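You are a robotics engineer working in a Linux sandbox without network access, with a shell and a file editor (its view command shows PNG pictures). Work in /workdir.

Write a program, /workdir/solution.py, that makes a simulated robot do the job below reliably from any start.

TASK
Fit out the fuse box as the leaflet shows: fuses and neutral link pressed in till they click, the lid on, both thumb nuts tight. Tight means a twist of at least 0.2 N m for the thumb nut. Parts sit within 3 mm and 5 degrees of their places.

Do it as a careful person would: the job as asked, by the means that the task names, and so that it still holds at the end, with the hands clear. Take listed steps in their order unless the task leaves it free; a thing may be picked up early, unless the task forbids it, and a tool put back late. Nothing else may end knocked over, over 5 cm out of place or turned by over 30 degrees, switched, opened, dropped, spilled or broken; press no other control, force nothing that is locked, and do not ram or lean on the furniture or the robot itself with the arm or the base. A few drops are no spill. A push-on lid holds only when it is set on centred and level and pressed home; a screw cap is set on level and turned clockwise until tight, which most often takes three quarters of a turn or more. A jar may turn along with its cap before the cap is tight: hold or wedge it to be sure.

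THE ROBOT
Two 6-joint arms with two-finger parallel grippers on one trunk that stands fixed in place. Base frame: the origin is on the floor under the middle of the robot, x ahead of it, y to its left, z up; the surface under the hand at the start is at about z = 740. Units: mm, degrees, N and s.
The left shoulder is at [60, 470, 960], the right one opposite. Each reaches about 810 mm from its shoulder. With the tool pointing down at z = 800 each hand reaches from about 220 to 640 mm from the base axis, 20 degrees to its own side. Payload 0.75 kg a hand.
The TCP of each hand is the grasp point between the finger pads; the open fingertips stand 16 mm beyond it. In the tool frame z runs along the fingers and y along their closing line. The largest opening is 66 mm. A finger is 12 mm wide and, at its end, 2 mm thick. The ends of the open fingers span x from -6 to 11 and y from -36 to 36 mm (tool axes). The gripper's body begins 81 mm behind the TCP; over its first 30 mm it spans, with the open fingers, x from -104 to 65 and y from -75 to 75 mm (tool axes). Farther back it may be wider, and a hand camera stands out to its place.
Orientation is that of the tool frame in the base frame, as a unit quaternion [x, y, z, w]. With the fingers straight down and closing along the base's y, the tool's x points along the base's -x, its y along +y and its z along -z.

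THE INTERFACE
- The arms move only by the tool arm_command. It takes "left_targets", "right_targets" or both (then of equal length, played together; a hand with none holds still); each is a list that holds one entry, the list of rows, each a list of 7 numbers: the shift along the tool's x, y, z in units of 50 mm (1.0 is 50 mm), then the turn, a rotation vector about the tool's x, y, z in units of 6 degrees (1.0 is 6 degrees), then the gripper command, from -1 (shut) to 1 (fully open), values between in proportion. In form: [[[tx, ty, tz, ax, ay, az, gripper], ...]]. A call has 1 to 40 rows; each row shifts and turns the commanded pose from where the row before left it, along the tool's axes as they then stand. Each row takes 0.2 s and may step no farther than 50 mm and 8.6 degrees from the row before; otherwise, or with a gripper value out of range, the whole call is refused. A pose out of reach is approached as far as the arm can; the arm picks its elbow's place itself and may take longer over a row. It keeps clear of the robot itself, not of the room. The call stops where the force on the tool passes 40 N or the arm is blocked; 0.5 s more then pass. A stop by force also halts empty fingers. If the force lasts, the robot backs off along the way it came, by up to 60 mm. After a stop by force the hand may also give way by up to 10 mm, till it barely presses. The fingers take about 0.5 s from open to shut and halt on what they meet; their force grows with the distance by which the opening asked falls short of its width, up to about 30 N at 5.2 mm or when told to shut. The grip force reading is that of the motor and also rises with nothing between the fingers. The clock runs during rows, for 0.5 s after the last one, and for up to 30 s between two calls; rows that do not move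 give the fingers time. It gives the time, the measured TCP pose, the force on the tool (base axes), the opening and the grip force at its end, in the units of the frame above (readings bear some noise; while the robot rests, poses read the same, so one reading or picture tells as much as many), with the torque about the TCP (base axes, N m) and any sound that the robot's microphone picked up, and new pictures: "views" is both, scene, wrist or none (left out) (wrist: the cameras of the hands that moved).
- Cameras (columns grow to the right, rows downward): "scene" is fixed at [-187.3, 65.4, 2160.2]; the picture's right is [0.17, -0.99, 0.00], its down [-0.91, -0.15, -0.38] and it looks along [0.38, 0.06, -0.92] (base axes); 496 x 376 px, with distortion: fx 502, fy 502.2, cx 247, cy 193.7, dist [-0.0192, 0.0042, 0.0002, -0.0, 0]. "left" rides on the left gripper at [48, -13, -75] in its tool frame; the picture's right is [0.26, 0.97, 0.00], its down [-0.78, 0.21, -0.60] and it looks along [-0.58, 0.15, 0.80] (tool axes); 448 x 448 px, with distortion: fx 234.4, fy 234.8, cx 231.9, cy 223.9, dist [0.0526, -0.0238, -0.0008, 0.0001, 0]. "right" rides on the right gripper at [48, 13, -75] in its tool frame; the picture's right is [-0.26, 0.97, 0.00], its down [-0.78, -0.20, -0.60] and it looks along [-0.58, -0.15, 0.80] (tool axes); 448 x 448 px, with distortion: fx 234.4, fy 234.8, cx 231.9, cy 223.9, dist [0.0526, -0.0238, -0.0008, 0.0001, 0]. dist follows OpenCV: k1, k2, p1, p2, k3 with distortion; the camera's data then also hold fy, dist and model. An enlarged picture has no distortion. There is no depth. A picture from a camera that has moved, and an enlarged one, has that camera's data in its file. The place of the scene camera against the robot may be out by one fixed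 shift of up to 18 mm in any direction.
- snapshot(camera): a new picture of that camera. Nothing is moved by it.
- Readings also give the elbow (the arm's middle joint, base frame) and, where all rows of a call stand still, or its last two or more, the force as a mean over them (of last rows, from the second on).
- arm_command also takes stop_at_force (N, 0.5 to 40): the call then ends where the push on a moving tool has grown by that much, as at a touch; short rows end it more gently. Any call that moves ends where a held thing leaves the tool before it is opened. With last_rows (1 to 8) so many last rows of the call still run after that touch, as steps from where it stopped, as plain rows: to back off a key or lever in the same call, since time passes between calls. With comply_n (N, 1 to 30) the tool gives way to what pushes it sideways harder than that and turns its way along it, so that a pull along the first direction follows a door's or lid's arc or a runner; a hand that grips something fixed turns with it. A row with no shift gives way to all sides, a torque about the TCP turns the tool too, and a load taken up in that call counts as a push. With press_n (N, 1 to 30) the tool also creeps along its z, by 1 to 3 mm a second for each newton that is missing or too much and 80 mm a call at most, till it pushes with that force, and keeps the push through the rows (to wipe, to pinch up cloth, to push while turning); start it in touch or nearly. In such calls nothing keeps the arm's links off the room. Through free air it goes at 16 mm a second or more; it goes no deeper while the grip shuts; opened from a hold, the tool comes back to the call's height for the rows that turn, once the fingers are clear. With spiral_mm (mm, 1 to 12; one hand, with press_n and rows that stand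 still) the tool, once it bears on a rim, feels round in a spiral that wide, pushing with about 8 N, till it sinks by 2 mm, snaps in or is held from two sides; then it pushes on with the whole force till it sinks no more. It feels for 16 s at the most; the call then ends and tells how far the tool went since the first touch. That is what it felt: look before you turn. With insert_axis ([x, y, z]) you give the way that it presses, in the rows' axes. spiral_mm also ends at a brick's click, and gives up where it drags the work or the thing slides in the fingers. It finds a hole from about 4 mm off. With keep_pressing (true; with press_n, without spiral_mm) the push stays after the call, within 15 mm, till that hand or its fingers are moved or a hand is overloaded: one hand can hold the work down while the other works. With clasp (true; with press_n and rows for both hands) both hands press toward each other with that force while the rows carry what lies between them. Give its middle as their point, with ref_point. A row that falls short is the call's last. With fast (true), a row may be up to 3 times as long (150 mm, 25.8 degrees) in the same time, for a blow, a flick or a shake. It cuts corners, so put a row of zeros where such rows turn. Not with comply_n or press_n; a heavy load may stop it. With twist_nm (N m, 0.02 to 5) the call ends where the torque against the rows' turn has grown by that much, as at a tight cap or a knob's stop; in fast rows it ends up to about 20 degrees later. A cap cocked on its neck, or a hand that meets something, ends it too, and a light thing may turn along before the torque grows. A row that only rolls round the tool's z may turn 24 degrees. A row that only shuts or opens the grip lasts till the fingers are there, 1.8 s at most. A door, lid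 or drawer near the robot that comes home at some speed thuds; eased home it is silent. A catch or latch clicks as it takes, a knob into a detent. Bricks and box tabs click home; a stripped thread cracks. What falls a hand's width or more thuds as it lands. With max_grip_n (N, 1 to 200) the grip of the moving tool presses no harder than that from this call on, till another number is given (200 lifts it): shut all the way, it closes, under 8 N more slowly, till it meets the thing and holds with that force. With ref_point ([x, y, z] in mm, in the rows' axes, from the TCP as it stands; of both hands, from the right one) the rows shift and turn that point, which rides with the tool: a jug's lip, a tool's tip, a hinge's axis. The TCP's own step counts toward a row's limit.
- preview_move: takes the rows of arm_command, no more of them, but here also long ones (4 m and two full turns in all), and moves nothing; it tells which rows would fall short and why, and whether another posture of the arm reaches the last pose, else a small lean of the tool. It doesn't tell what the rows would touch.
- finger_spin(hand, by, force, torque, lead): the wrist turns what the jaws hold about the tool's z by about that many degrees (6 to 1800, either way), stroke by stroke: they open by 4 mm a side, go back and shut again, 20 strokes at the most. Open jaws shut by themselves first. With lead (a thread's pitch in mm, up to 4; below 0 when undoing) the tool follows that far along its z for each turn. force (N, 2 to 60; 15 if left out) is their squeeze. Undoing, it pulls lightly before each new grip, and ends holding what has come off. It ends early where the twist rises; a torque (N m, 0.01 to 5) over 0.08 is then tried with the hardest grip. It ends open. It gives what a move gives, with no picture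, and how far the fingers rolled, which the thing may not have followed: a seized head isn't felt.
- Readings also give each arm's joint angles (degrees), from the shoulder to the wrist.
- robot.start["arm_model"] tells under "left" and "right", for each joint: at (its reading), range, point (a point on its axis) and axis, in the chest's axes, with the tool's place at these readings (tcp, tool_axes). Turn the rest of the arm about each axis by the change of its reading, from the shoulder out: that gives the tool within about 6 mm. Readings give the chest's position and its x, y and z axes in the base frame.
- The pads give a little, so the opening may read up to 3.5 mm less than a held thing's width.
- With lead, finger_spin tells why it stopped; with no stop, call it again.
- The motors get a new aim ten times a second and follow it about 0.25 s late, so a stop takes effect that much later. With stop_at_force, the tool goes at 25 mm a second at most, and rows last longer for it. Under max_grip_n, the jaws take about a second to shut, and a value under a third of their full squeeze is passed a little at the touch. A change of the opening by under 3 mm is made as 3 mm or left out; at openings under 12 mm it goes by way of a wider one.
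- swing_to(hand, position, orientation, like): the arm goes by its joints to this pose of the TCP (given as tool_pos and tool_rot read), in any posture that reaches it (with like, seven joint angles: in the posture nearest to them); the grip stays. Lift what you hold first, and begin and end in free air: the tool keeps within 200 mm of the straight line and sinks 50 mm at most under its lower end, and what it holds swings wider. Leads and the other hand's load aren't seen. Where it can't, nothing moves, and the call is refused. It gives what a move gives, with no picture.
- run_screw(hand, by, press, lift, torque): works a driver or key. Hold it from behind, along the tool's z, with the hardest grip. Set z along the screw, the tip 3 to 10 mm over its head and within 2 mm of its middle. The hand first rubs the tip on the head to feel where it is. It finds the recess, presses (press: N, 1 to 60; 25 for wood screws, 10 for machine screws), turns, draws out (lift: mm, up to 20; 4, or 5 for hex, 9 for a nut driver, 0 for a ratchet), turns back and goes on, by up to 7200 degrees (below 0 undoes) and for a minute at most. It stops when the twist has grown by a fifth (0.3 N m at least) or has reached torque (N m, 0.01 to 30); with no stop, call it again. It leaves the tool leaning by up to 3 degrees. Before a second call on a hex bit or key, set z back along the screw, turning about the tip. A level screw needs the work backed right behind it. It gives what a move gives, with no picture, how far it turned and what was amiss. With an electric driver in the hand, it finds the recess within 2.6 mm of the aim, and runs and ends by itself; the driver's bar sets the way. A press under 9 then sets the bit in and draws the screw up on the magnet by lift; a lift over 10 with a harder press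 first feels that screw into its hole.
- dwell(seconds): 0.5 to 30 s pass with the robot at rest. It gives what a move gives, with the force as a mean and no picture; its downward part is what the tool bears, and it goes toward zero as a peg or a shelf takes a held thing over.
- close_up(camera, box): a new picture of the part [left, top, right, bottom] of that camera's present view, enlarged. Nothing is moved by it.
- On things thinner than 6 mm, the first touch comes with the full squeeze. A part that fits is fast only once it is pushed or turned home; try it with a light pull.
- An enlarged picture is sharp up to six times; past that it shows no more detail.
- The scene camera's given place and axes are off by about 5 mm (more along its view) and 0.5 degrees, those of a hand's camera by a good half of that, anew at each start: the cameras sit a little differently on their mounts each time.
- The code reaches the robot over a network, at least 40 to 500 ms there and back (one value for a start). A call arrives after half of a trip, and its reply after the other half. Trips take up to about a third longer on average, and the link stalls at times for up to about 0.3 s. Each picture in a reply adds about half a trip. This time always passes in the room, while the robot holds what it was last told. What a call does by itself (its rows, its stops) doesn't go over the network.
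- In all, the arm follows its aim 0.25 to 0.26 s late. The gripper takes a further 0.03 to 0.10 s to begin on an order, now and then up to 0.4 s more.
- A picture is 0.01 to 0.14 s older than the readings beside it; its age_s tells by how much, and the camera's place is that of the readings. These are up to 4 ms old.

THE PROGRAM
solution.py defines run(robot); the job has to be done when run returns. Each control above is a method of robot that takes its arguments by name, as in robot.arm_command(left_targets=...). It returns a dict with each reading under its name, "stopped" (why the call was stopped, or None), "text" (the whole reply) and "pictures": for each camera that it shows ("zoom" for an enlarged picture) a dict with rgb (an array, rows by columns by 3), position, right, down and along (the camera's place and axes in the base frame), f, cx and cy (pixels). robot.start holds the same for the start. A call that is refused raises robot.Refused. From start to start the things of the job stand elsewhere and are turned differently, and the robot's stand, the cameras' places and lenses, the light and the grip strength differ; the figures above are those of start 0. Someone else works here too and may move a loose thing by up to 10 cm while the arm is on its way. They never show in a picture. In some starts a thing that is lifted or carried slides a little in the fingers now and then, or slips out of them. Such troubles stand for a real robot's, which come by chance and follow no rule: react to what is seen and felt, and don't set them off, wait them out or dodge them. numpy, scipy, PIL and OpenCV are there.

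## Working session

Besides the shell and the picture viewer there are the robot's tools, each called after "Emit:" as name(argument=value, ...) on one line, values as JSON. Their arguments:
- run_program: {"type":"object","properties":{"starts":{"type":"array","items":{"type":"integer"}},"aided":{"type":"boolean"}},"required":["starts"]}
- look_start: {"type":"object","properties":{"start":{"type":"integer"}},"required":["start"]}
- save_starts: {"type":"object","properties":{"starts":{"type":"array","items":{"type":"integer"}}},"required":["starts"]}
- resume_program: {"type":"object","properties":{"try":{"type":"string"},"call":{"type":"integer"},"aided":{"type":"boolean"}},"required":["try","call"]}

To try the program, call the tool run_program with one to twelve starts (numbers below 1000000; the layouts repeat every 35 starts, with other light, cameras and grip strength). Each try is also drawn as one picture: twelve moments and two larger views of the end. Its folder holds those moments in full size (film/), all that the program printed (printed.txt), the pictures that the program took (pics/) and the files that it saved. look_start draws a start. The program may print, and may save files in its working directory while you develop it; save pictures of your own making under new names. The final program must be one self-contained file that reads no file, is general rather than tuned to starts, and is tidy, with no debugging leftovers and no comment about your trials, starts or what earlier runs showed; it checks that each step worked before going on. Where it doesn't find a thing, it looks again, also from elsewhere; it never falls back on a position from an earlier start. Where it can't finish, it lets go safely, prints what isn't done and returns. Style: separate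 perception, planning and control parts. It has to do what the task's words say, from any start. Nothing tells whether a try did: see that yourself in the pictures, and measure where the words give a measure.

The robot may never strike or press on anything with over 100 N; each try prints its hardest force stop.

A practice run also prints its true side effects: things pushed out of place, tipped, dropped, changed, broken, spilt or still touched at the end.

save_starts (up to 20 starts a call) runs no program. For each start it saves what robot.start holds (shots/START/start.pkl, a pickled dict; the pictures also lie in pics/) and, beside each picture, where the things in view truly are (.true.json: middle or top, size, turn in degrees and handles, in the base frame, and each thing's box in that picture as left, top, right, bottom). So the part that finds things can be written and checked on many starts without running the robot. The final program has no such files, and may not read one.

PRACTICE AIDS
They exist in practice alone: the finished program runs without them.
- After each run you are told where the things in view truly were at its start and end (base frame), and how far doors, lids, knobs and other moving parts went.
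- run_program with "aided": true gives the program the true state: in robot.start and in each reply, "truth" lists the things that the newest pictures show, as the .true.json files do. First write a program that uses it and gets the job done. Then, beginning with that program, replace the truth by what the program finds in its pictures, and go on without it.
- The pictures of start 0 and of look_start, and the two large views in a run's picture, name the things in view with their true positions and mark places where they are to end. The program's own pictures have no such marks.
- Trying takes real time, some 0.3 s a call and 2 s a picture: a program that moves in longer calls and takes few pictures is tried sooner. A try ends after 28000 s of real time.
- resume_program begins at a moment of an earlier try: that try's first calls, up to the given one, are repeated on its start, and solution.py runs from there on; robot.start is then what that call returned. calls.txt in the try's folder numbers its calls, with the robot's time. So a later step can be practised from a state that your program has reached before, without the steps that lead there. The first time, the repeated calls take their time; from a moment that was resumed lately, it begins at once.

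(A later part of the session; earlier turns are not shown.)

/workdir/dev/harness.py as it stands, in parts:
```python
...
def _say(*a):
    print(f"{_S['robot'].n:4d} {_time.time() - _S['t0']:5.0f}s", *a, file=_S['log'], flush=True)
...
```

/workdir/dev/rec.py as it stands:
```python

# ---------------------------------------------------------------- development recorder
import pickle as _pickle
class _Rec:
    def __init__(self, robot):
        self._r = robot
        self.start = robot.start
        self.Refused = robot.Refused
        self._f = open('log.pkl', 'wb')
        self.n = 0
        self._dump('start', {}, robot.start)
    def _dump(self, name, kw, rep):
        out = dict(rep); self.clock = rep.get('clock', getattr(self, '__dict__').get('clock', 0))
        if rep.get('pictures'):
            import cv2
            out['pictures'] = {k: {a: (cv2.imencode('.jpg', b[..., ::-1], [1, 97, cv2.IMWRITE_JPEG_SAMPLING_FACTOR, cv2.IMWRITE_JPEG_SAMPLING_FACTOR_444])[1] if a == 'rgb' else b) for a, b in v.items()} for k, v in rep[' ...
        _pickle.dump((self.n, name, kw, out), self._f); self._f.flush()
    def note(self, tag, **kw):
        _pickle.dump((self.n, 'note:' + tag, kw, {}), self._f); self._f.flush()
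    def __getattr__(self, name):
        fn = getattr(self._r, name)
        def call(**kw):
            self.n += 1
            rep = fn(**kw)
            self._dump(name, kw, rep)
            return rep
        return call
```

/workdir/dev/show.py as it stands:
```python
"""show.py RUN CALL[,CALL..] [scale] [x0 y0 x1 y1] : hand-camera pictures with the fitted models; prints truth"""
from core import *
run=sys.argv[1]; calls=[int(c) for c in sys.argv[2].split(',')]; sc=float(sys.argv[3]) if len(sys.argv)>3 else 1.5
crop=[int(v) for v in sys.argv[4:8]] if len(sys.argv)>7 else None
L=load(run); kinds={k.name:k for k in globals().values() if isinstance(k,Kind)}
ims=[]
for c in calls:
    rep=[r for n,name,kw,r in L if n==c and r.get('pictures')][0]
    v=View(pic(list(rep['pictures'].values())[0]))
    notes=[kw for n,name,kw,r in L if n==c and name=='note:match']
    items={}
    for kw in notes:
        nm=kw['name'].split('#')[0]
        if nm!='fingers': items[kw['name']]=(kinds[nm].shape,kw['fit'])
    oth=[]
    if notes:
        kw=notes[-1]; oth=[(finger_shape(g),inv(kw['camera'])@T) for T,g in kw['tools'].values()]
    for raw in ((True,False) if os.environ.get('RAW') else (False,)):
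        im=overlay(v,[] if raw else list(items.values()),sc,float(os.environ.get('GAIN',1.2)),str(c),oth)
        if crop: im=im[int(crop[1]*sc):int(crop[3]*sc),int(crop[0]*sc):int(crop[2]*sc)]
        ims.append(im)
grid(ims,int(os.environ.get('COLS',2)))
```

```bash
cd /workdir; cat runs/015_start8/dev.txt | cut -c1-230
```

```text
  78     0s resumed /workdir/runs/013_start8/ck_78_201.5.pkl
  79     2s q6 -119.2 T [-0.1, -0.06, 0.03] F [1.9, -1.0, -1.0] pos [503.5, 241.3, 847.0] gap 39.3 0.1 None None [(845.0, 11.0)]
  80     4s q6 150.1 T [-0.06, -0.07, -0.01] F [-1.2, -0.1, -0.8] pos [503.2, 241.2, 848.3] gap 39.3 0.0 None None [(845.0, 11.0)]
  81     6s q6 150.4 T [-0.11, -0.01, 0.04] F [-1.3, 1.2, 0.1] pos [502.3, 240.3, 848.4] gap 23.0 32.8 None None [(845.0, 11.0)]
  82    10s q6 121.0 T [-0.08, -0.03, 0.05] F [-3.3, 1.1, -0.4] pos [502.3, 240.4, 848.3] gap 23.0 33.5 None None [(845.0, -18.0)]
  83    13s q6 91.0 T [0.03, -0.12, 0.03] F [-3.4, 0.7, 0.0] pos [502.4, 240.4, 848.2] gap 23.0 33.1 None None [(845.0, -48.0)]
  84    16s q6 60.9 T [-0.02, -0.21, 0.08] F [-4.2, 1.8, 0.4] pos [502.5, 240.4, 848.1] gap 23.0 33.3 None None [(845.0, -79.0)]
  85    21s q6 31.0 T [0.02, 0.11, 0.05] F [2.1, -2.5, -0.6] pos [502.6, 240.3, 848.0] gap 22.8 33.2 None None [(845.0, -109.0)]
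  86    26s q6 1.1 T [-0.15, -0.22, 0.07] F [-4.0, 1.6, 0.2] pos [502.6, 240.2, 847.9] gap 22.8 32.8 None None [(845.0, -139.0)]
  87    32s q6 -28.9 T [0.01, 0.1, 0.08] F [3.9, -2.3, -0.1] pos [502.5, 240.0, 847.8] gap 22.8 32.8 None None [(845.0, -169.0)]
  88    36s q6 -58.9 T [-0.01, 0.06, 0.09] F [1.8, -1.2, 0.1] pos [502.4, 240.0, 847.7] gap 22.8 33.2 None None [(845.0, 161.0)]
  89    40s q6 -88.9 T [-0.07, 0.06, 0.03] F [4.4, -2.5, -0.1] pos [502.3, 239.9, 847.5] gap 22.8 33.3 None None [(845.0, 131.0)]
  90    43s q6 -118.9 T [-0.13, -0.05, 0.08] F [-1.1, 0.1, 0.8] pos [502.2, 239.9, 847.5] gap 22.8 32.2 None None [(845.0, 101.0)]
  91    46s q6 -119.3 T [-0.08, -0.03, 0.04] F [-1.3, 0.4, -0.5] pos [502.4, 240.1, 847.5] gap 39.8 0.1 None None [(845.0, 101.0)]
  92    48s q6 150.2 T [0.04, 0.18, 0.01] F [1.7, -0.9, 0.0] pos [503.0, 241.1, 848.0] gap 39.8 0.1 None None [(845.0, 101.0)]
  93    51s q6 150.7 T [-0.14, 0.0, -0.01] F [-1.6, 0.5, -0.3] pos [502.2, 240.6, 847.7] gap 23.0 32.6 None None [(845.0, 102.0)]
  94    55s q6 120.9 T [0.0, -0.05, 0.07] F [-1.1, 0.4, 0.3] pos [502.3, 240.7, 847.6] gap 23.0 33.2 None None [(845.0, 72.0)]
  95    59s q6 91.1 T [-0.01, -0.12, 0.09] F [0.8, -1.3, 0.1] pos [502.5, 240.8, 847.5] gap 23.0 32.9 None None [(844.0, 42.0)]
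  96    64s q6 61.0 T [-0.07, -0.09, 0.06] F [-2.8, 1.8, 0.5] pos [502.7, 240.7, 847.5] gap 23.0 33.0 None None [(844.0, 11.0)]
  97    67s q6 31.1 T [-0.1, -0.12, 0.04] F [-3.5, 1.4, 0.5] pos [503.0, 240.6, 847.5] gap 23.0 33.3 None None [(844.0, -19.0)]
  98    70s q6 1.1 T [-0.03, 0.02, 0.08] F [2.6, -1.7, 0.1] pos [503.0, 240.4, 847.4] gap 22.8 32.8 None None [(844.0, -49.0)]
  99    74s q6 -28.9 T [-0.1, 0.0, 0.05] F [1.7, -1.6, 0.2] pos [502.9, 240.2, 847.2] gap 22.8 32.6 None None [(844.0, -79.0)]
 100    79s q6 -58.8 T [-0.18, -0.15, 0.09] F [1.9, -1.4, -0.5] pos [502.7, 240.1, 847.1] gap 22.8 33.0 None None [(844.0, -109.0)]
 101    86s q6 -87.1 T [-0.06, -0.59, 0.38] F [-0.1, -0.6, 0.1] pos [502.6, 240.1, 847.0] gap 22.8 32.6 None None [(844.0, -137.0)]
 102    94s q6 -115.1 T [-0.12, -0.94, 0.66] F [-2.4, -0.9, -0.3] pos [502.5, 240.3, 847.0] gap 22.8 33.3 None None [(844.0, -165.0)]
 103    97s q6 -119.1 T [-0.06, -0.06, 0.02] F [-1.9, 0.2, 0.0] pos [502.4, 240.9, 847.2] gap 39.8 0.1 None None [(844.0, -165.0)]
 104   101s q6 150.2 T [-0.1, -0.09, -0.03] F [0.3, 0.9, -0.4] pos [502.1, 240.9, 847.6] gap 39.8 0.1 None None [(844.0, -165.0)]
 105   103s q6 150.5 T [-0.11, -0.21, 0.06] F [-5.2, 1.7, 0.9] pos [501.7, 241.3, 847.2] gap 23.0 33.0 None None [(844.0, -168.0)]
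 106   109s q6 122.2 T [0.16, -0.49, 0.28] F [2.3, -0.7, 0.2] pos [502.4, 242.0, 847.0] gap 23.0 32.8 None None [(844.0, 162.0)]
 107   114s q6 92.2 T [0.0, -0.1, 0.26] F [6.4, -2.6, 0.2] pos [503.2, 241.7, 847.1] gap 23.0 33.4 None None [(844.0, 132.0)]
 108   119s q6 62.8 T [-0.14, -0.27, 0.36] F [-1.5, -0.1, 0.2] pos [503.7, 241.2, 847.2] gap 23.0 33.0 None None [(844.0, 102.0)]
 109   124s q6 33.3 T [0.31, 0.27, 0.38] F [6.9, -4.2, -0.9] pos [504.0, 240.5, 847.2] gap 23.0 33.2 None None [(844.0, 73.0)]
 110   129s q6 6.2 T [0.55, 0.38, 0.84] F [4.5, -4.5, 0.5] pos [503.8, 240.0, 847.1] gap 23.0 32.9 None None [(844.0, 47.0)]
 111   135s q6 -27.6 T [0.06, 0.26, 0.27] F [4.6, -3.7, -0.4] pos [503.2, 239.1, 846.9] gap 23.1 32.8 None None [(843.0, 13.0)]
 112   140s q6 -55.7 T [0.23, -0.68, 0.6] F [0.5, -1.9, -0.2] pos [502.8, 238.9, 846.8] gap 23.1 33.1 None None [(843.0, -16.0)]
 113   144s q6 -86.2 T [-0.26, -1.08, 0.5] F [-6.0, 0.9, 0.4] pos [502.4, 239.3, 846.9] gap 23.1 32.6 None None [(843.0, -47.0)]
 114   149s q6 -113.6 T [-0.16, -0.8, 0.84] F [0.0, -0.8, 0.1] pos [502.2, 239.6, 846.9] gap 23.1 33.3 None None [(843.0, -74.0)]
```

```bash
cd /workdir/dev; RAW=1 python3 show.py 014_start8 119,174 3.0 110 60 350 300
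```

```text
(no output)
```

View /workdir/tmp/a.png

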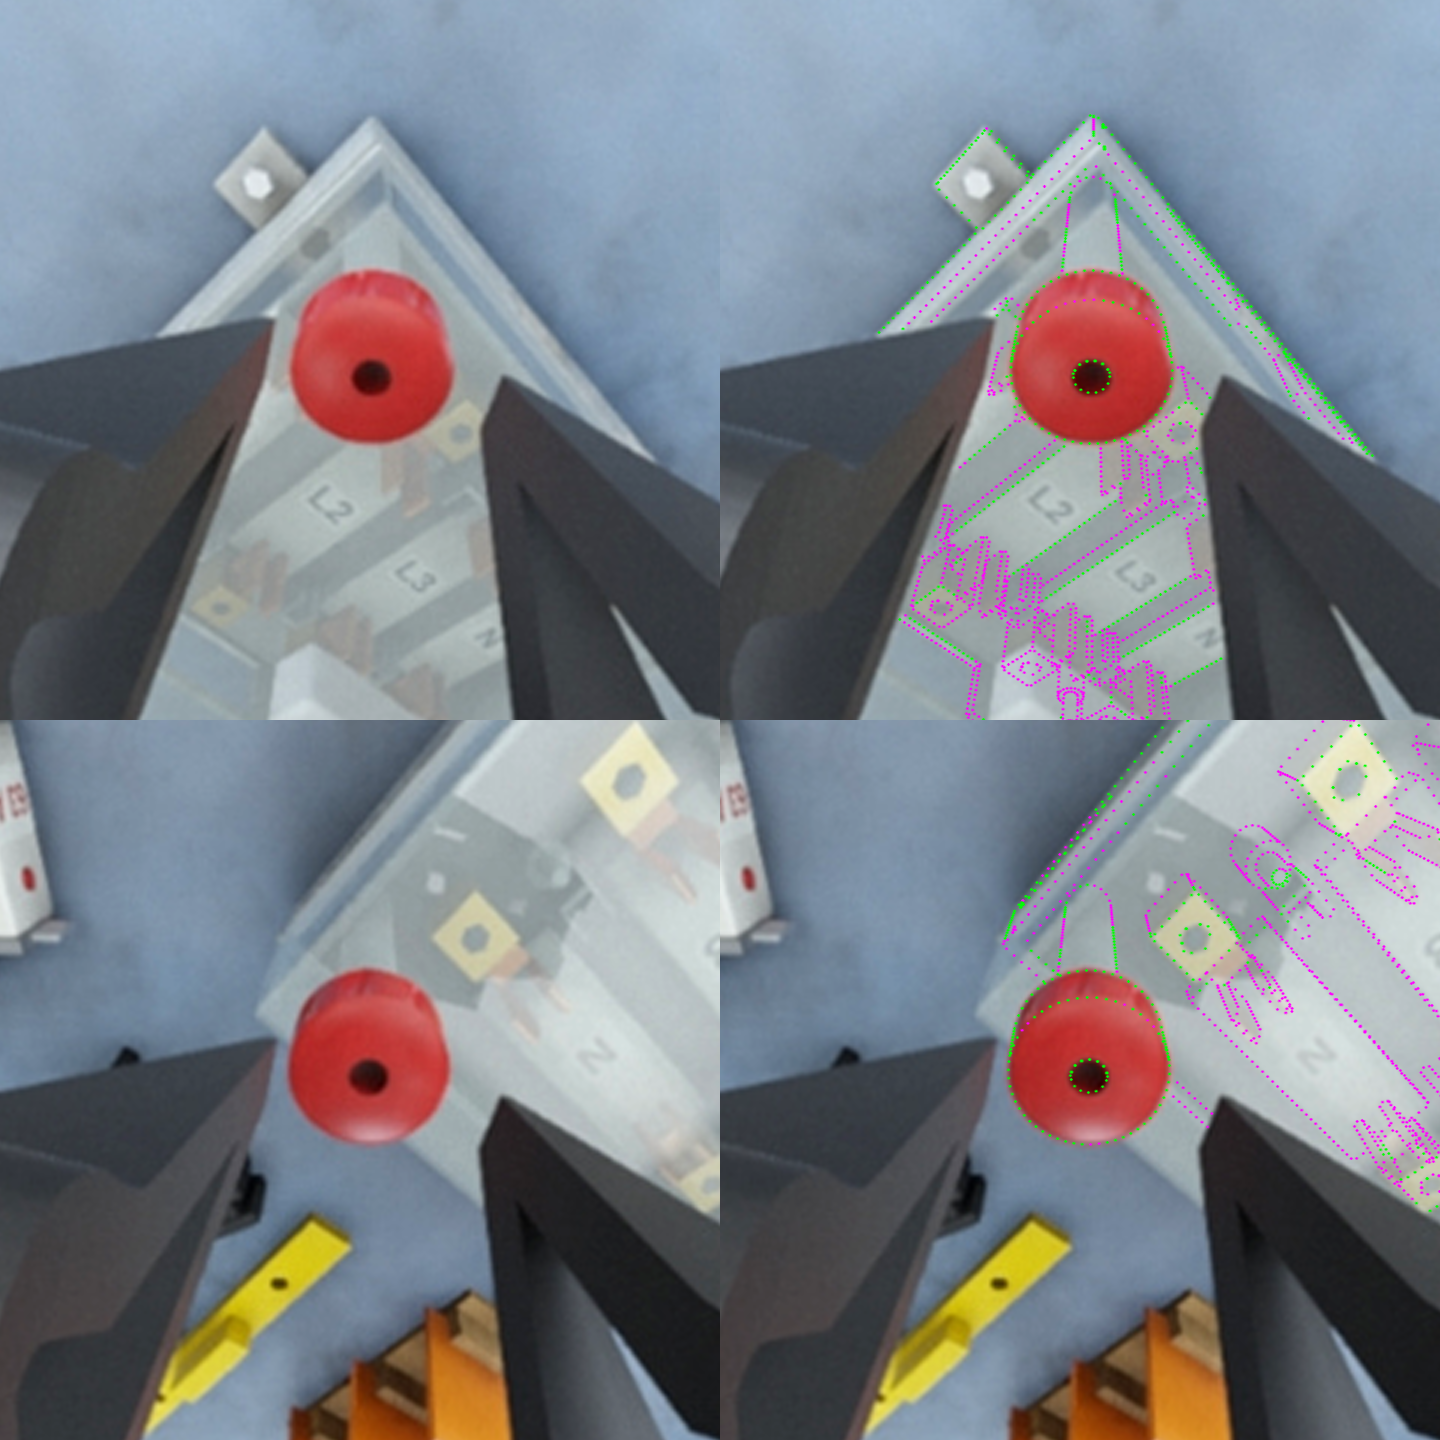

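```bash
cd /workdir; cat > dev/s_nut.py <<'E'
def cmd(rows, quiet=False, **k):
    r = robot.arm_command(left_targets=[rows], **k)
    if not quiet: _say('q6', r['left_joint angles'][6], 'T', r['left_torque'], 'F', r['left_force'], 'pos', r['left_tool_pos'], 'gap', r['left_finger_gap'], r['left_gripper_force'], r.get('heard'), r['stopped'] and r['stopped'][:18],
         [(t['centre'][2], t['yaw']) for t in r.get('truth', []) if 'nut' in t['name'] and t['centre'][2] > 800])
    return r
r=cmd([[0,0,0,0,0,0,0.2]]*2+[[0,0,-0.05,0,0,0,0.2]]*2)
for stroke in range(10):
    back=(155-r['left_joint angles'][6])/14/6
    cmd([[0,0,0,0,0,0,0.2]]+[[0,0,0,0,0,-back,0.2]]*14+[[0,0,0,0,0,0,-1]],max_grip_n=12)
    r=cmd([[0,0,0,0,0,310/14/6,-1]]*14, twist_nm=0.1)
    if r['stopped']: break
back=(155-r['left_joint angles'][6])/14/6
cmd([[0,0,0,0,0,0,0.2]]+[[0,0,0,0,0,-back,0.2]]*14+[[0,0,0,0,0,0,-1]],max_grip_n=200)
for k in range(24):
    cmd([[0,0,0,0,0,0.5,-1]]*2 + [[0,0,0,0,0,0,-1]]*2)
r=cmd([[0,0,0,0,0,0,0.2]]*2+[[0,0,-0.2,0,0,0,0.2]]*2)
robot.snapshot(camera='left')
E
tail -1 runs/015_start8/calls.txt
```

```text
152 361.6 s arm_command
```

Emit:
resume_program(try="014_start8", call=116, aided=true)

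```text
start 8: the program ran to its end; ended at 399 s after 42 calls; force stops 0; side effects: none; picture: runs/016_start8/film.png
truly, at the start (base frame, mm): wide grommet middle [325.0, -53.0, 753.0], turned -84.0 degrees; narrow grommet middle [314.0, 299.0, 753.0], turned -89.0 degrees; narrow grommet middle [367.0, -53.0, 753.0], turned -112.0 degrees; partition middle [513.0, -42.0, 779.0], turned -90.0 degrees; partition middle [513.0, -87.0, 779.0], turned -90.0 degrees; partition middle [513.0, -129.0, 779.0], turned -90.0 degrees; terminal cover middle [416.0, -119.0, 752.0], turned -88.0 degrees; terminal cover middle [252.0, 451.0, 752.0], turned -64.0 degrees; box lid middle [473.0, 448.0, 778.0], turned -95.0 degrees; blade fuse middle [249.0, 3.0, 754.0], turned -139.0 degrees; blade fuse middle [319.0, -231.0, 754.0], turned 57.0 degrees; blade fuse middle [254.0, -94.0, 754.0], turned 71.0 degrees; neutral link middle [618.0, -210.0, 751.0], turned -79.0 degrees; thumb nut middle [579.0, -279.0, 750.0], turned 91.0 degrees; thumb nut middle [448.0, -277.0, 750.0], turned -80.0 degrees
truly, at the end (base frame, mm): wide grommet middle [325.0, -53.0, 753.0], turned -84.0 degrees; narrow grommet middle [314.0, 299.0, 753.0], turned -89.0 degrees; narrow grommet middle [367.0, -53.0, 753.0], turned -112.0 degrees; partition middle [513.0, -42.0, 779.0], turned -90.0 degrees; partition middle [513.0, -87.0, 779.0], turned -90.0 degrees; partition middle [513.0, -129.0, 779.0], turned -90.0 degrees; terminal cover middle [416.0, -119.0, 752.0], turned -88.0 degrees; box lid middle [422.0, 149.0, 814.0], turned -91.0 degrees; blade fuse middle [249.0, 3.0, 754.0], turned -139.0 degrees; blade fuse middle [319.0, -231.0, 754.0], turned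 57.0 degrees; blade fuse middle [254.0, -94.0, 754.0], turned 71.0 degrees; neutral link middle [618.0, -210.0, 751.0], turned -79.0 degrees; thumb nut middle [503.0, 240.0, 840.0], turned -155.0 degrees; thumb nut middle [448.0, -277.0, 750.0], turned -80.0 degrees; leaflet middle [756.0, 67.0, 873.0], turned -90.0 degrees
calls 120 real 174 s cpu 1 s
```

```bash
cd /workdir; cat runs/016_start8/dev.txt | cut -c1-230
```

```text
  78     0s resumed /workdir/runs/013_start8/ck_78_201.5.pkl
  79     3s q6 -119.2 T [-0.14, -0.14, 0.03] F [1.1, -1.0, -3.6] pos [501.2, 242.3, 847.3] gap 39.3 0.1 None None [(845.0, 11.0)]
  80    10s q6 154.8 T [-0.04, 0.12, 0.02] F [2.3, -2.4, -1.0] pos [502.1, 241.0, 850.3] gap 24.5 10.1 None None [(845.0, 12.0)]
  81    19s q6 -154.7 T [-0.08, -0.07, 0.05] F [3.3, -1.3, 0.0] pos [501.6, 240.2, 849.8] gap 24.5 9.6 None None [(844.0, 64.0)]
  82    25s q6 154.6 T [0.02, 0.21, 0.01] F [2.3, -1.7, -1.4] pos [501.3, 241.6, 850.6] gap 25.2 9.6 None None [(844.0, 64.0)]
  83    30s q6 -154.9 T [0.0, -0.12, 0.02] F [-0.4, 0.2, 0.3] pos [501.6, 240.1, 850.3] gap 24.5 9.4 None None [(844.0, 111.0)]
  84    38s q6 154.5 T [-0.09, -0.22, 0.07] F [-2.1, 0.4, 0.2] pos [502.0, 241.0, 851.1] gap 25.2 9.9 None None [(844.0, 110.0)]
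  85    45s q6 -154.5 T [-0.16, -0.14, 0.09] F [1.3, -0.4, -0.4] pos [501.8, 240.1, 850.3] gap 24.8 9.4 None None [(843.0, 160.0)]
  86    50s q6 154.1 T [0.03, 0.21, -0.01] F [2.1, -0.9, -0.9] pos [501.7, 241.1, 851.2] gap 25.8 9.8 None None [(843.0, 160.0)]
  87    57s q6 -155.3 T [-0.15, -0.18, 0.04] F [-5.1, 1.4, -1.2] pos [501.4, 240.3, 850.9] gap 25.8 9.8 None None [(842.0, -150.0)]
  88    62s q6 154.4 T [0.03, 0.09, 0.02] F [4.0, -2.3, 0.1] pos [502.5, 240.1, 852.4] gap 26.2 10.0 None None [(842.0, -150.0)]
  89    70s q6 -155.0 T [-0.04, -0.07, 0.09] F [3.2, -2.4, 0.1] pos [502.6, 240.2, 851.9] gap 26.2 9.7 None None [(841.0, -99.0)]
  90    76s q6 154.4 T [-0.04, 0.14, 0.01] F [3.5, -2.0, -0.3] pos [502.5, 240.2, 852.1] gap 26.4 9.6 None None [(841.0, -100.0)]
  91    84s q6 -154.8 T [-0.02, 0.15, 0.07] F [3.9, -2.3, 0.7] pos [502.3, 240.4, 851.2] gap 26.4 9.9 None None [(840.0, -48.0)]
  92    89s q6 154.2 T [-0.15, -0.12, 0.03] F [-2.2, 1.4, -0.2] pos [502.4, 240.5, 852.3] gap 26.2 9.6 None None [(840.0, -48.0)]
  93    92s q6 58.4 T [-0.12, -0.13, -0.06] F [-3.7, 1.5, -0.2] pos [503.0, 240.8, 853.1] gap 24.8 8.3 None stopped in row 5 ( [(840.0, -124.0)]
  94    96s q6 154.9 T [-0.02, 0.14, -0.01] F [2.3, -2.7, 1.0] pos [502.7, 239.9, 852.8] gap 24.1 33.3 None None [(840.0, -124.0)]
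  95    99s q6 151.1 T [-0.03, -0.15, 0.28] F [-4.0, 0.3, -0.8] pos [502.7, 239.9, 852.8] gap 24.0 32.9 None None [(840.0, -125.0)]
  96   102s q6 145.7 T [-0.03, -0.24, 0.35] F [-4.3, 0.1, 0.7] pos [502.8, 239.8, 852.9] gap 24.0 32.7 None None [(840.0, -129.0)]
  97   104s q6 140.3 T [0.14, 0.11, 0.42] F [2.3, -2.4, 1.2] pos [502.8, 239.9, 852.8] gap 24.0 33.1 None None [(840.0, -134.0)]
  98   107s q6 134.6 T [0.19, 0.18, 0.54] F [2.9, -2.8, 0.4] pos [502.8, 239.8, 852.9] gap 24.1 32.5 None None [(840.0, -138.0)]
  99   112s q6 129.0 T [0.25, 0.15, 0.63] F [2.4, -2.4, 0.2] pos [502.8, 239.7, 852.9] gap 24.1 32.9 None None [(840.0, -142.0)]
 100   115s q6 122.9 T [0.15, 0.02, 0.61] F [0.5, -2.2, 0.3] pos [502.7, 239.0, 852.7] gap 24.7 33.2 None None [(840.0, -145.0)]
 101   118s q6 116.7 T [0.16, 0.27, 0.51] F [4.7, -4.9, -0.6] pos [502.5, 237.7, 852.7] gap 25.2 33.3 None None [(840.0, -146.0)]
 102   121s q6 109.7 T [-0.35, -0.34, 0.43] F [-5.1, 1.1, 0.2] pos [501.9, 236.4, 852.9] gap 25.2 33.0 None None [(840.0, -146.0)]
 103   125s q6 105.9 T [-0.01, -0.01, 0.78] F [-1.2, -2.0, 1.2] pos [501.7, 236.3, 852.8] gap 25.2 32.8 None None [(840.0, -150.0)]
 104   128s q6 100.8 T [-0.18, -0.2, 0.87] F [-0.4, -3.5, -0.2] pos [501.4, 235.8, 852.9] gap 25.2 33.6 None None [(840.0, -154.0)]
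 105   130s q6 91.6 T [-0.07, -0.19, 0.4] F [-6.6, 1.2, 1.2] pos [498.9, 234.6, 853.0] gap 24.0 33.6 None None [(840.0, -154.0)]
 106   133s q6 85.6 T [0.14, -0.23, 0.38] F [-2.9, -0.8, 5.4] pos [498.1, 233.9, 852.6] gap 23.5 33.3 None None [(840.0, -154.0)]
 107   136s q6 80.7 T [-0.26, -0.15, 0.55] F [-8.7, 1.8, 3.2] pos [496.7, 233.3, 852.8] gap 23.1 33.5 None None [(840.0, -154.0)]
 108   139s q6 73.3 T [0.08, -0.1, 0.1] F [-6.2, -0.2, 6.7] pos [495.2, 233.0, 852.3] gap 22.4 32.3 None None [(840.0, -155.0)]
 109   142s q6 66.3 T [0.18, -0.03, 0.17] F [-9.1, 1.2, 7.6] pos [493.0, 233.2, 852.2] gap 20.1 33.2 None None [(840.0, -155.0)]
 110   145s q6 60.6 T [0.14, 0.07, 0.23] F [-12.8, 2.1, 8.7] pos [491.8, 233.7, 852.3] gap 18.5 32.8 None None [(840.0, -155.0)]
 111   148s q6 55.2 T [0.06, -0.18, 0.39] F [-13.2, 3.2, 9.7] pos [490.4, 233.9, 852.3] gap 17.3 33.1 None None [(840.0, -155.0)]
 112   151s q6 49.8 T [0.04, -0.22, 0.41] F [-18.9, 5.6, 7.5] pos [489.0, 234.3, 852.4] gap 16.7 32.8 None None [(840.0, -155.0)]
 113   154s q6 43.0 T [-0.01, -0.09, 0.29] F [-19.0, 6.9, 14.0] pos [487.6, 236.2, 852.5] gap 13.4 32.8 None None [(840.0, -155.0)]
 114   157s q6 37.0 T [0.02, -0.04, 0.36] F [-19.8, 7.2, 13.9] pos [486.3, 237.8, 852.4] gap 11.2 33.4 None None [(840.0, -155.0)]
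 115   161s q6 31.3 T [-0.1, -0.1, 0.46] F [-24.3, 9.3, 17.0] pos [485.6, 239.0, 852.4] gap 9.7 33.2 None None [(840.0, -155.0)]
 116   164s q6 25.6 T [-0.08, -0.08, 0.46] F [-25.2, 11.1, 18.1] pos [485.0, 240.1, 852.7] gap 8.5 33.6 None None [(840.0, -155.0)]
 117   167s q6 18.0 T [-0.16, 0.0, 0.19] F [-28.5, 12.9, 18.9] pos [485.0, 244.1, 852.6] gap 2.4 32.2 None None [(840.0, -155.0)]
 118   170s q6 12.6 T [0.03, 0.1, 0.02] F [2.7, -1.5, 6.7] pos [484.2, 246.4, 853.2] gap 0.0 26.0 None stopped in row 4 ( [(840.0, -155.0)]
 119   173s q6 12.6 T [-0.12, -0.14, 0.0] F [0.3, 0.7, -5.2] pos [484.1, 247.0, 861.5] gap 40.0 0.0 None None [(840.0, -155.0)]
```

```bash
cd /workdir; wc -l src/*.py; cat dev/cfg.json; cat dev/build.sh; cat dev/harness.py
```

```text
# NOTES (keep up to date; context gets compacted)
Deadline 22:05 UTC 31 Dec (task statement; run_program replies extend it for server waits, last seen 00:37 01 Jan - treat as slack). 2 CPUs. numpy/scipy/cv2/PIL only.
   168 src/10_geometry.py
   124 src/20_shapes.py
   140 src/25_kinds.py
   256 src/30_vision.py
   139 src/35_plan_view.py
    79 src/40_kinematics.py
   250 src/50_world.py
   281 src/55_planner.py
   119 src/60_drive.py
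   114 src/65_hand.py
   385 src/70_job.py
  2055 total
{"script":"/workdir/dev/s_nut.py","ck":"/workdir/runs/013_start8/ck_78_201.5.pkl"}
#!/bin/bash
cd /workdir
if [ "$1" = dev ]; then cat src/*.py dev/rec.py dev/harness.py > solution.py; else cat src/*.py > solution.py; fi
python3 -c "exec(open('solution.py').read())" && wc -l solution.py

# ---------------------------------------------------------------- development harness
import time as _time, glob as _glob, traceback as _tb, json as _json, os as _os
np.set_printoptions(precision=1, suppress=True, linewidth=170)
_G = globals()
def _constants():
    c = {'class:' + k: v for k, v in _G.items() if isinstance(v, type) and v.__module__ == Job.__module__}
    for k, v in _G.items():
        if isinstance(v, Kind):
            c['kind:' + k] = v; c['shape:' + k] = v.shape
            for i, g in enumerate(v.grips): c[f'grip:{k}:{i}'] = g
    for s in itertools.chain(*STEPS): c['seat:' + s.name] = s
    return c
def _save(job, path):
    ids = {id(v): k for k, v in _constants().items()}; ids[id(job.robot)] = 'robot'
    class P(_pickle.Pickler):
        def persistent_id(self, o): return ids.get(id(o))
    for h in job.hands.values(): h.drive.reply = {k: v for k, v in h.drive.reply.items() if k != 'pictures'}
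    with open(path, 'wb') as f: P(f).dump(job)
def _load(path, robot):
    c = _constants(); c['robot'] = robot
    class U(_pickle.Unpickler):
        def persistent_load(self, k): return c[k]
    with open(path, 'rb') as f: return U(f).load()
_S = dict(robot=None, log=None, t0=0, job=None)
def _say(*a):
    print(f"{_S['robot'].n:4d} {_time.time() - _S['t0']:5.0f}s", *a, file=_S['log'], flush=True)
def _wrap(cls, name, before=None, after=None):
    if not hasattr(cls, name): return
    fn = getattr(cls, name)
    def w(*a, **k):
        if before: before(*a, **k)
        r = fn(*a, **k)
        if after: after(r, *a, **k)
        return r
    setattr(cls, name, w)
def _name(world, frame):
    return f'{frame.kind.name}#{world.things.index(frame)}' if isinstance(frame, Thing) else 'fingers'
def _after_match(fit, world, view, camera, frame, shape, others, leeway=None, *a, **k):
    if fit.count < 8: return
    guess = frame.seen_from(camera)[0]; d = between(guess, fit.pose); R = camera.pose[:3, :3]
    _S['robot'].note('match', name=_name(world, frame), guess=guess, fit=fit.pose, support=fit.support, count=fit.count, camera=camera.pose,
                     things=[(t.kind.name, t.pose) for t in world.things if t.known], tools={s: (h.pose, h.drive.gap) for s, h in _S['job'].hands.items()})
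    _say(f"      see{'+' if leeway is not None else ' '} {_name(world, frame):18s} sup {fit.support:.2f} n {fit.count:3d} d", np.r_[R @ d[:3], R @ d[3:]])
def _ck(job, *a, **k):
    r = _S['robot']
    r.dwell(seconds=0.5)
    _save(job, f"ck_{r.n}_{r.clock:.1f}.pkl")
def _lean(T): return int(round(np.sign(T[2, 0]) * angle(T[:3, 2], -EZ)))
def _after_follow(r, hand, path, push=None):
    push = None if push is None else push[-1]
    d = hand.drive; e = between(d.kinematics.forward(path[-1]), d.tool); rep = d.reply
    snd = [l for l in rep['text'].split('\n') if any(w in l.lower() for w in ('sound', 'click', 'thud', 'crack', 'hear'))]
    _say(f"    {hand.side[0]} rows {len(path):2d} at", hand.pose[:3, 3], 'miss', e, 'F', np.array(rep[hand.side + '_force']), f'gap {d.gap:.1f}', '' if push is None else f'push {push}', snd or '')
_wrap(World, 'match', after=_after_match)
_wrap(Hand, 'follow', after=_after_follow)
_wrap(Hand, 'roll', after=lambda r, h, deg, *a, **k: _say(f'    roll {deg:.0f}', r, 'at', h.pose[:3, 3], f'q6 {h.drive.posture[5]:.1f} T {h.drive.torque:.2f} gap {h.drive.gap}', h.drive.reply[h.side + '_force'], h.drive.reply['stopped'], h.drive.reply.get('heard'), [(t['centre'], t['yaw']) for t in h.drive.reply.get('truth', []) if 'nut' in t['name'] and t['centre'][2] > 800]))
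_wrap(Hand, 'shut', after=lambda r, h: _say('   shut', r))
for _n in ('choose', 'survey', 'fit', 'hand_over', 'screw_on'): _wrap(Job, _n, before=_ck if _n in ('choose',) else None)
for _n in ('survey', 'calibrate', 'put_down', 'hand_over', 'withdraw', 'park', 'recover', 'screw_on', 'enter', 'press', 'hover', 'inspect', 'release'):
    _wrap(Job, _n, before=(lambda n: lambda job, *a, **k: _say('  ' + n, *[x.side for x in a if isinstance(x, Hand)]))(_n))
_wrap(Job, 'take', before=lambda job, hand, thing, grip: _say('TAKE', hand.side, _name(job.world, thing), apply(thing.pose, thing.shape.centre), 'width', grip.width, 'lean', _lean(thing.pose @ grip.pose), 'q', hand.tool.reading_for(thing.pose @ grip.pose)))
_wrap(Job, 'fit', before=lambda job, hand, seat, target: _say('FIT', hand.side, seat.name, 'lean', _lean(target @ hand.grip.pose), 'q', hand.tool.reading_for(target @ hand.grip.pose), 'offsets', hand.tool.offsets))
_wrap(Trouble, '__init__', before=lambda e, *a: _say('TROUBLE', *a))
def run(robot):
    robot = _Rec(robot); _S.update(robot=robot, log=open('dev.txt', 'w'), t0=_time.time())
    try:
        if robot.start['clock'] > 1:
            f = sorted(_glob.glob(f"/workdir/runs/*/ck_*_{robot.start['clock']:.1f}.pkl"))
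            cfg = _json.load(open('/workdir/dev/cfg.json')) if _os.path.exists('/workdir/dev/cfg.json') else {}
            f = f[-1] if f else cfg['ck']
            job = _load(f, robot); robot.n = int(f.split('ck_')[1].split('_')[0]); _say('resumed', f)
        else:
            job = Job(robot)
        _S['job'] = job
        cfg = _json.load(open('/workdir/dev/cfg.json')) if _os.path.exists('/workdir/dev/cfg.json') else {}
        _st = _os.getcwd().split('start')[-1]
        only = cfg.get('only', {}).get(_st)
        if only: job.done = [s for s in itertools.chain(*STEPS) if not any(o in s.name for o in only)]
        if cfg.get('script'): exec(open(cfg['script']).read(), dict(_G, job=job, robot=robot))
        else: job.work()
    except Exception:
        _say(_tb.format_exc()); print(_tb.format_exc()[-600:])
    print('calls', robot.n, 'real %.0f s' % (_time.time() - _S['t0']), 'cpu %.0f s' % _time.process_time())
```

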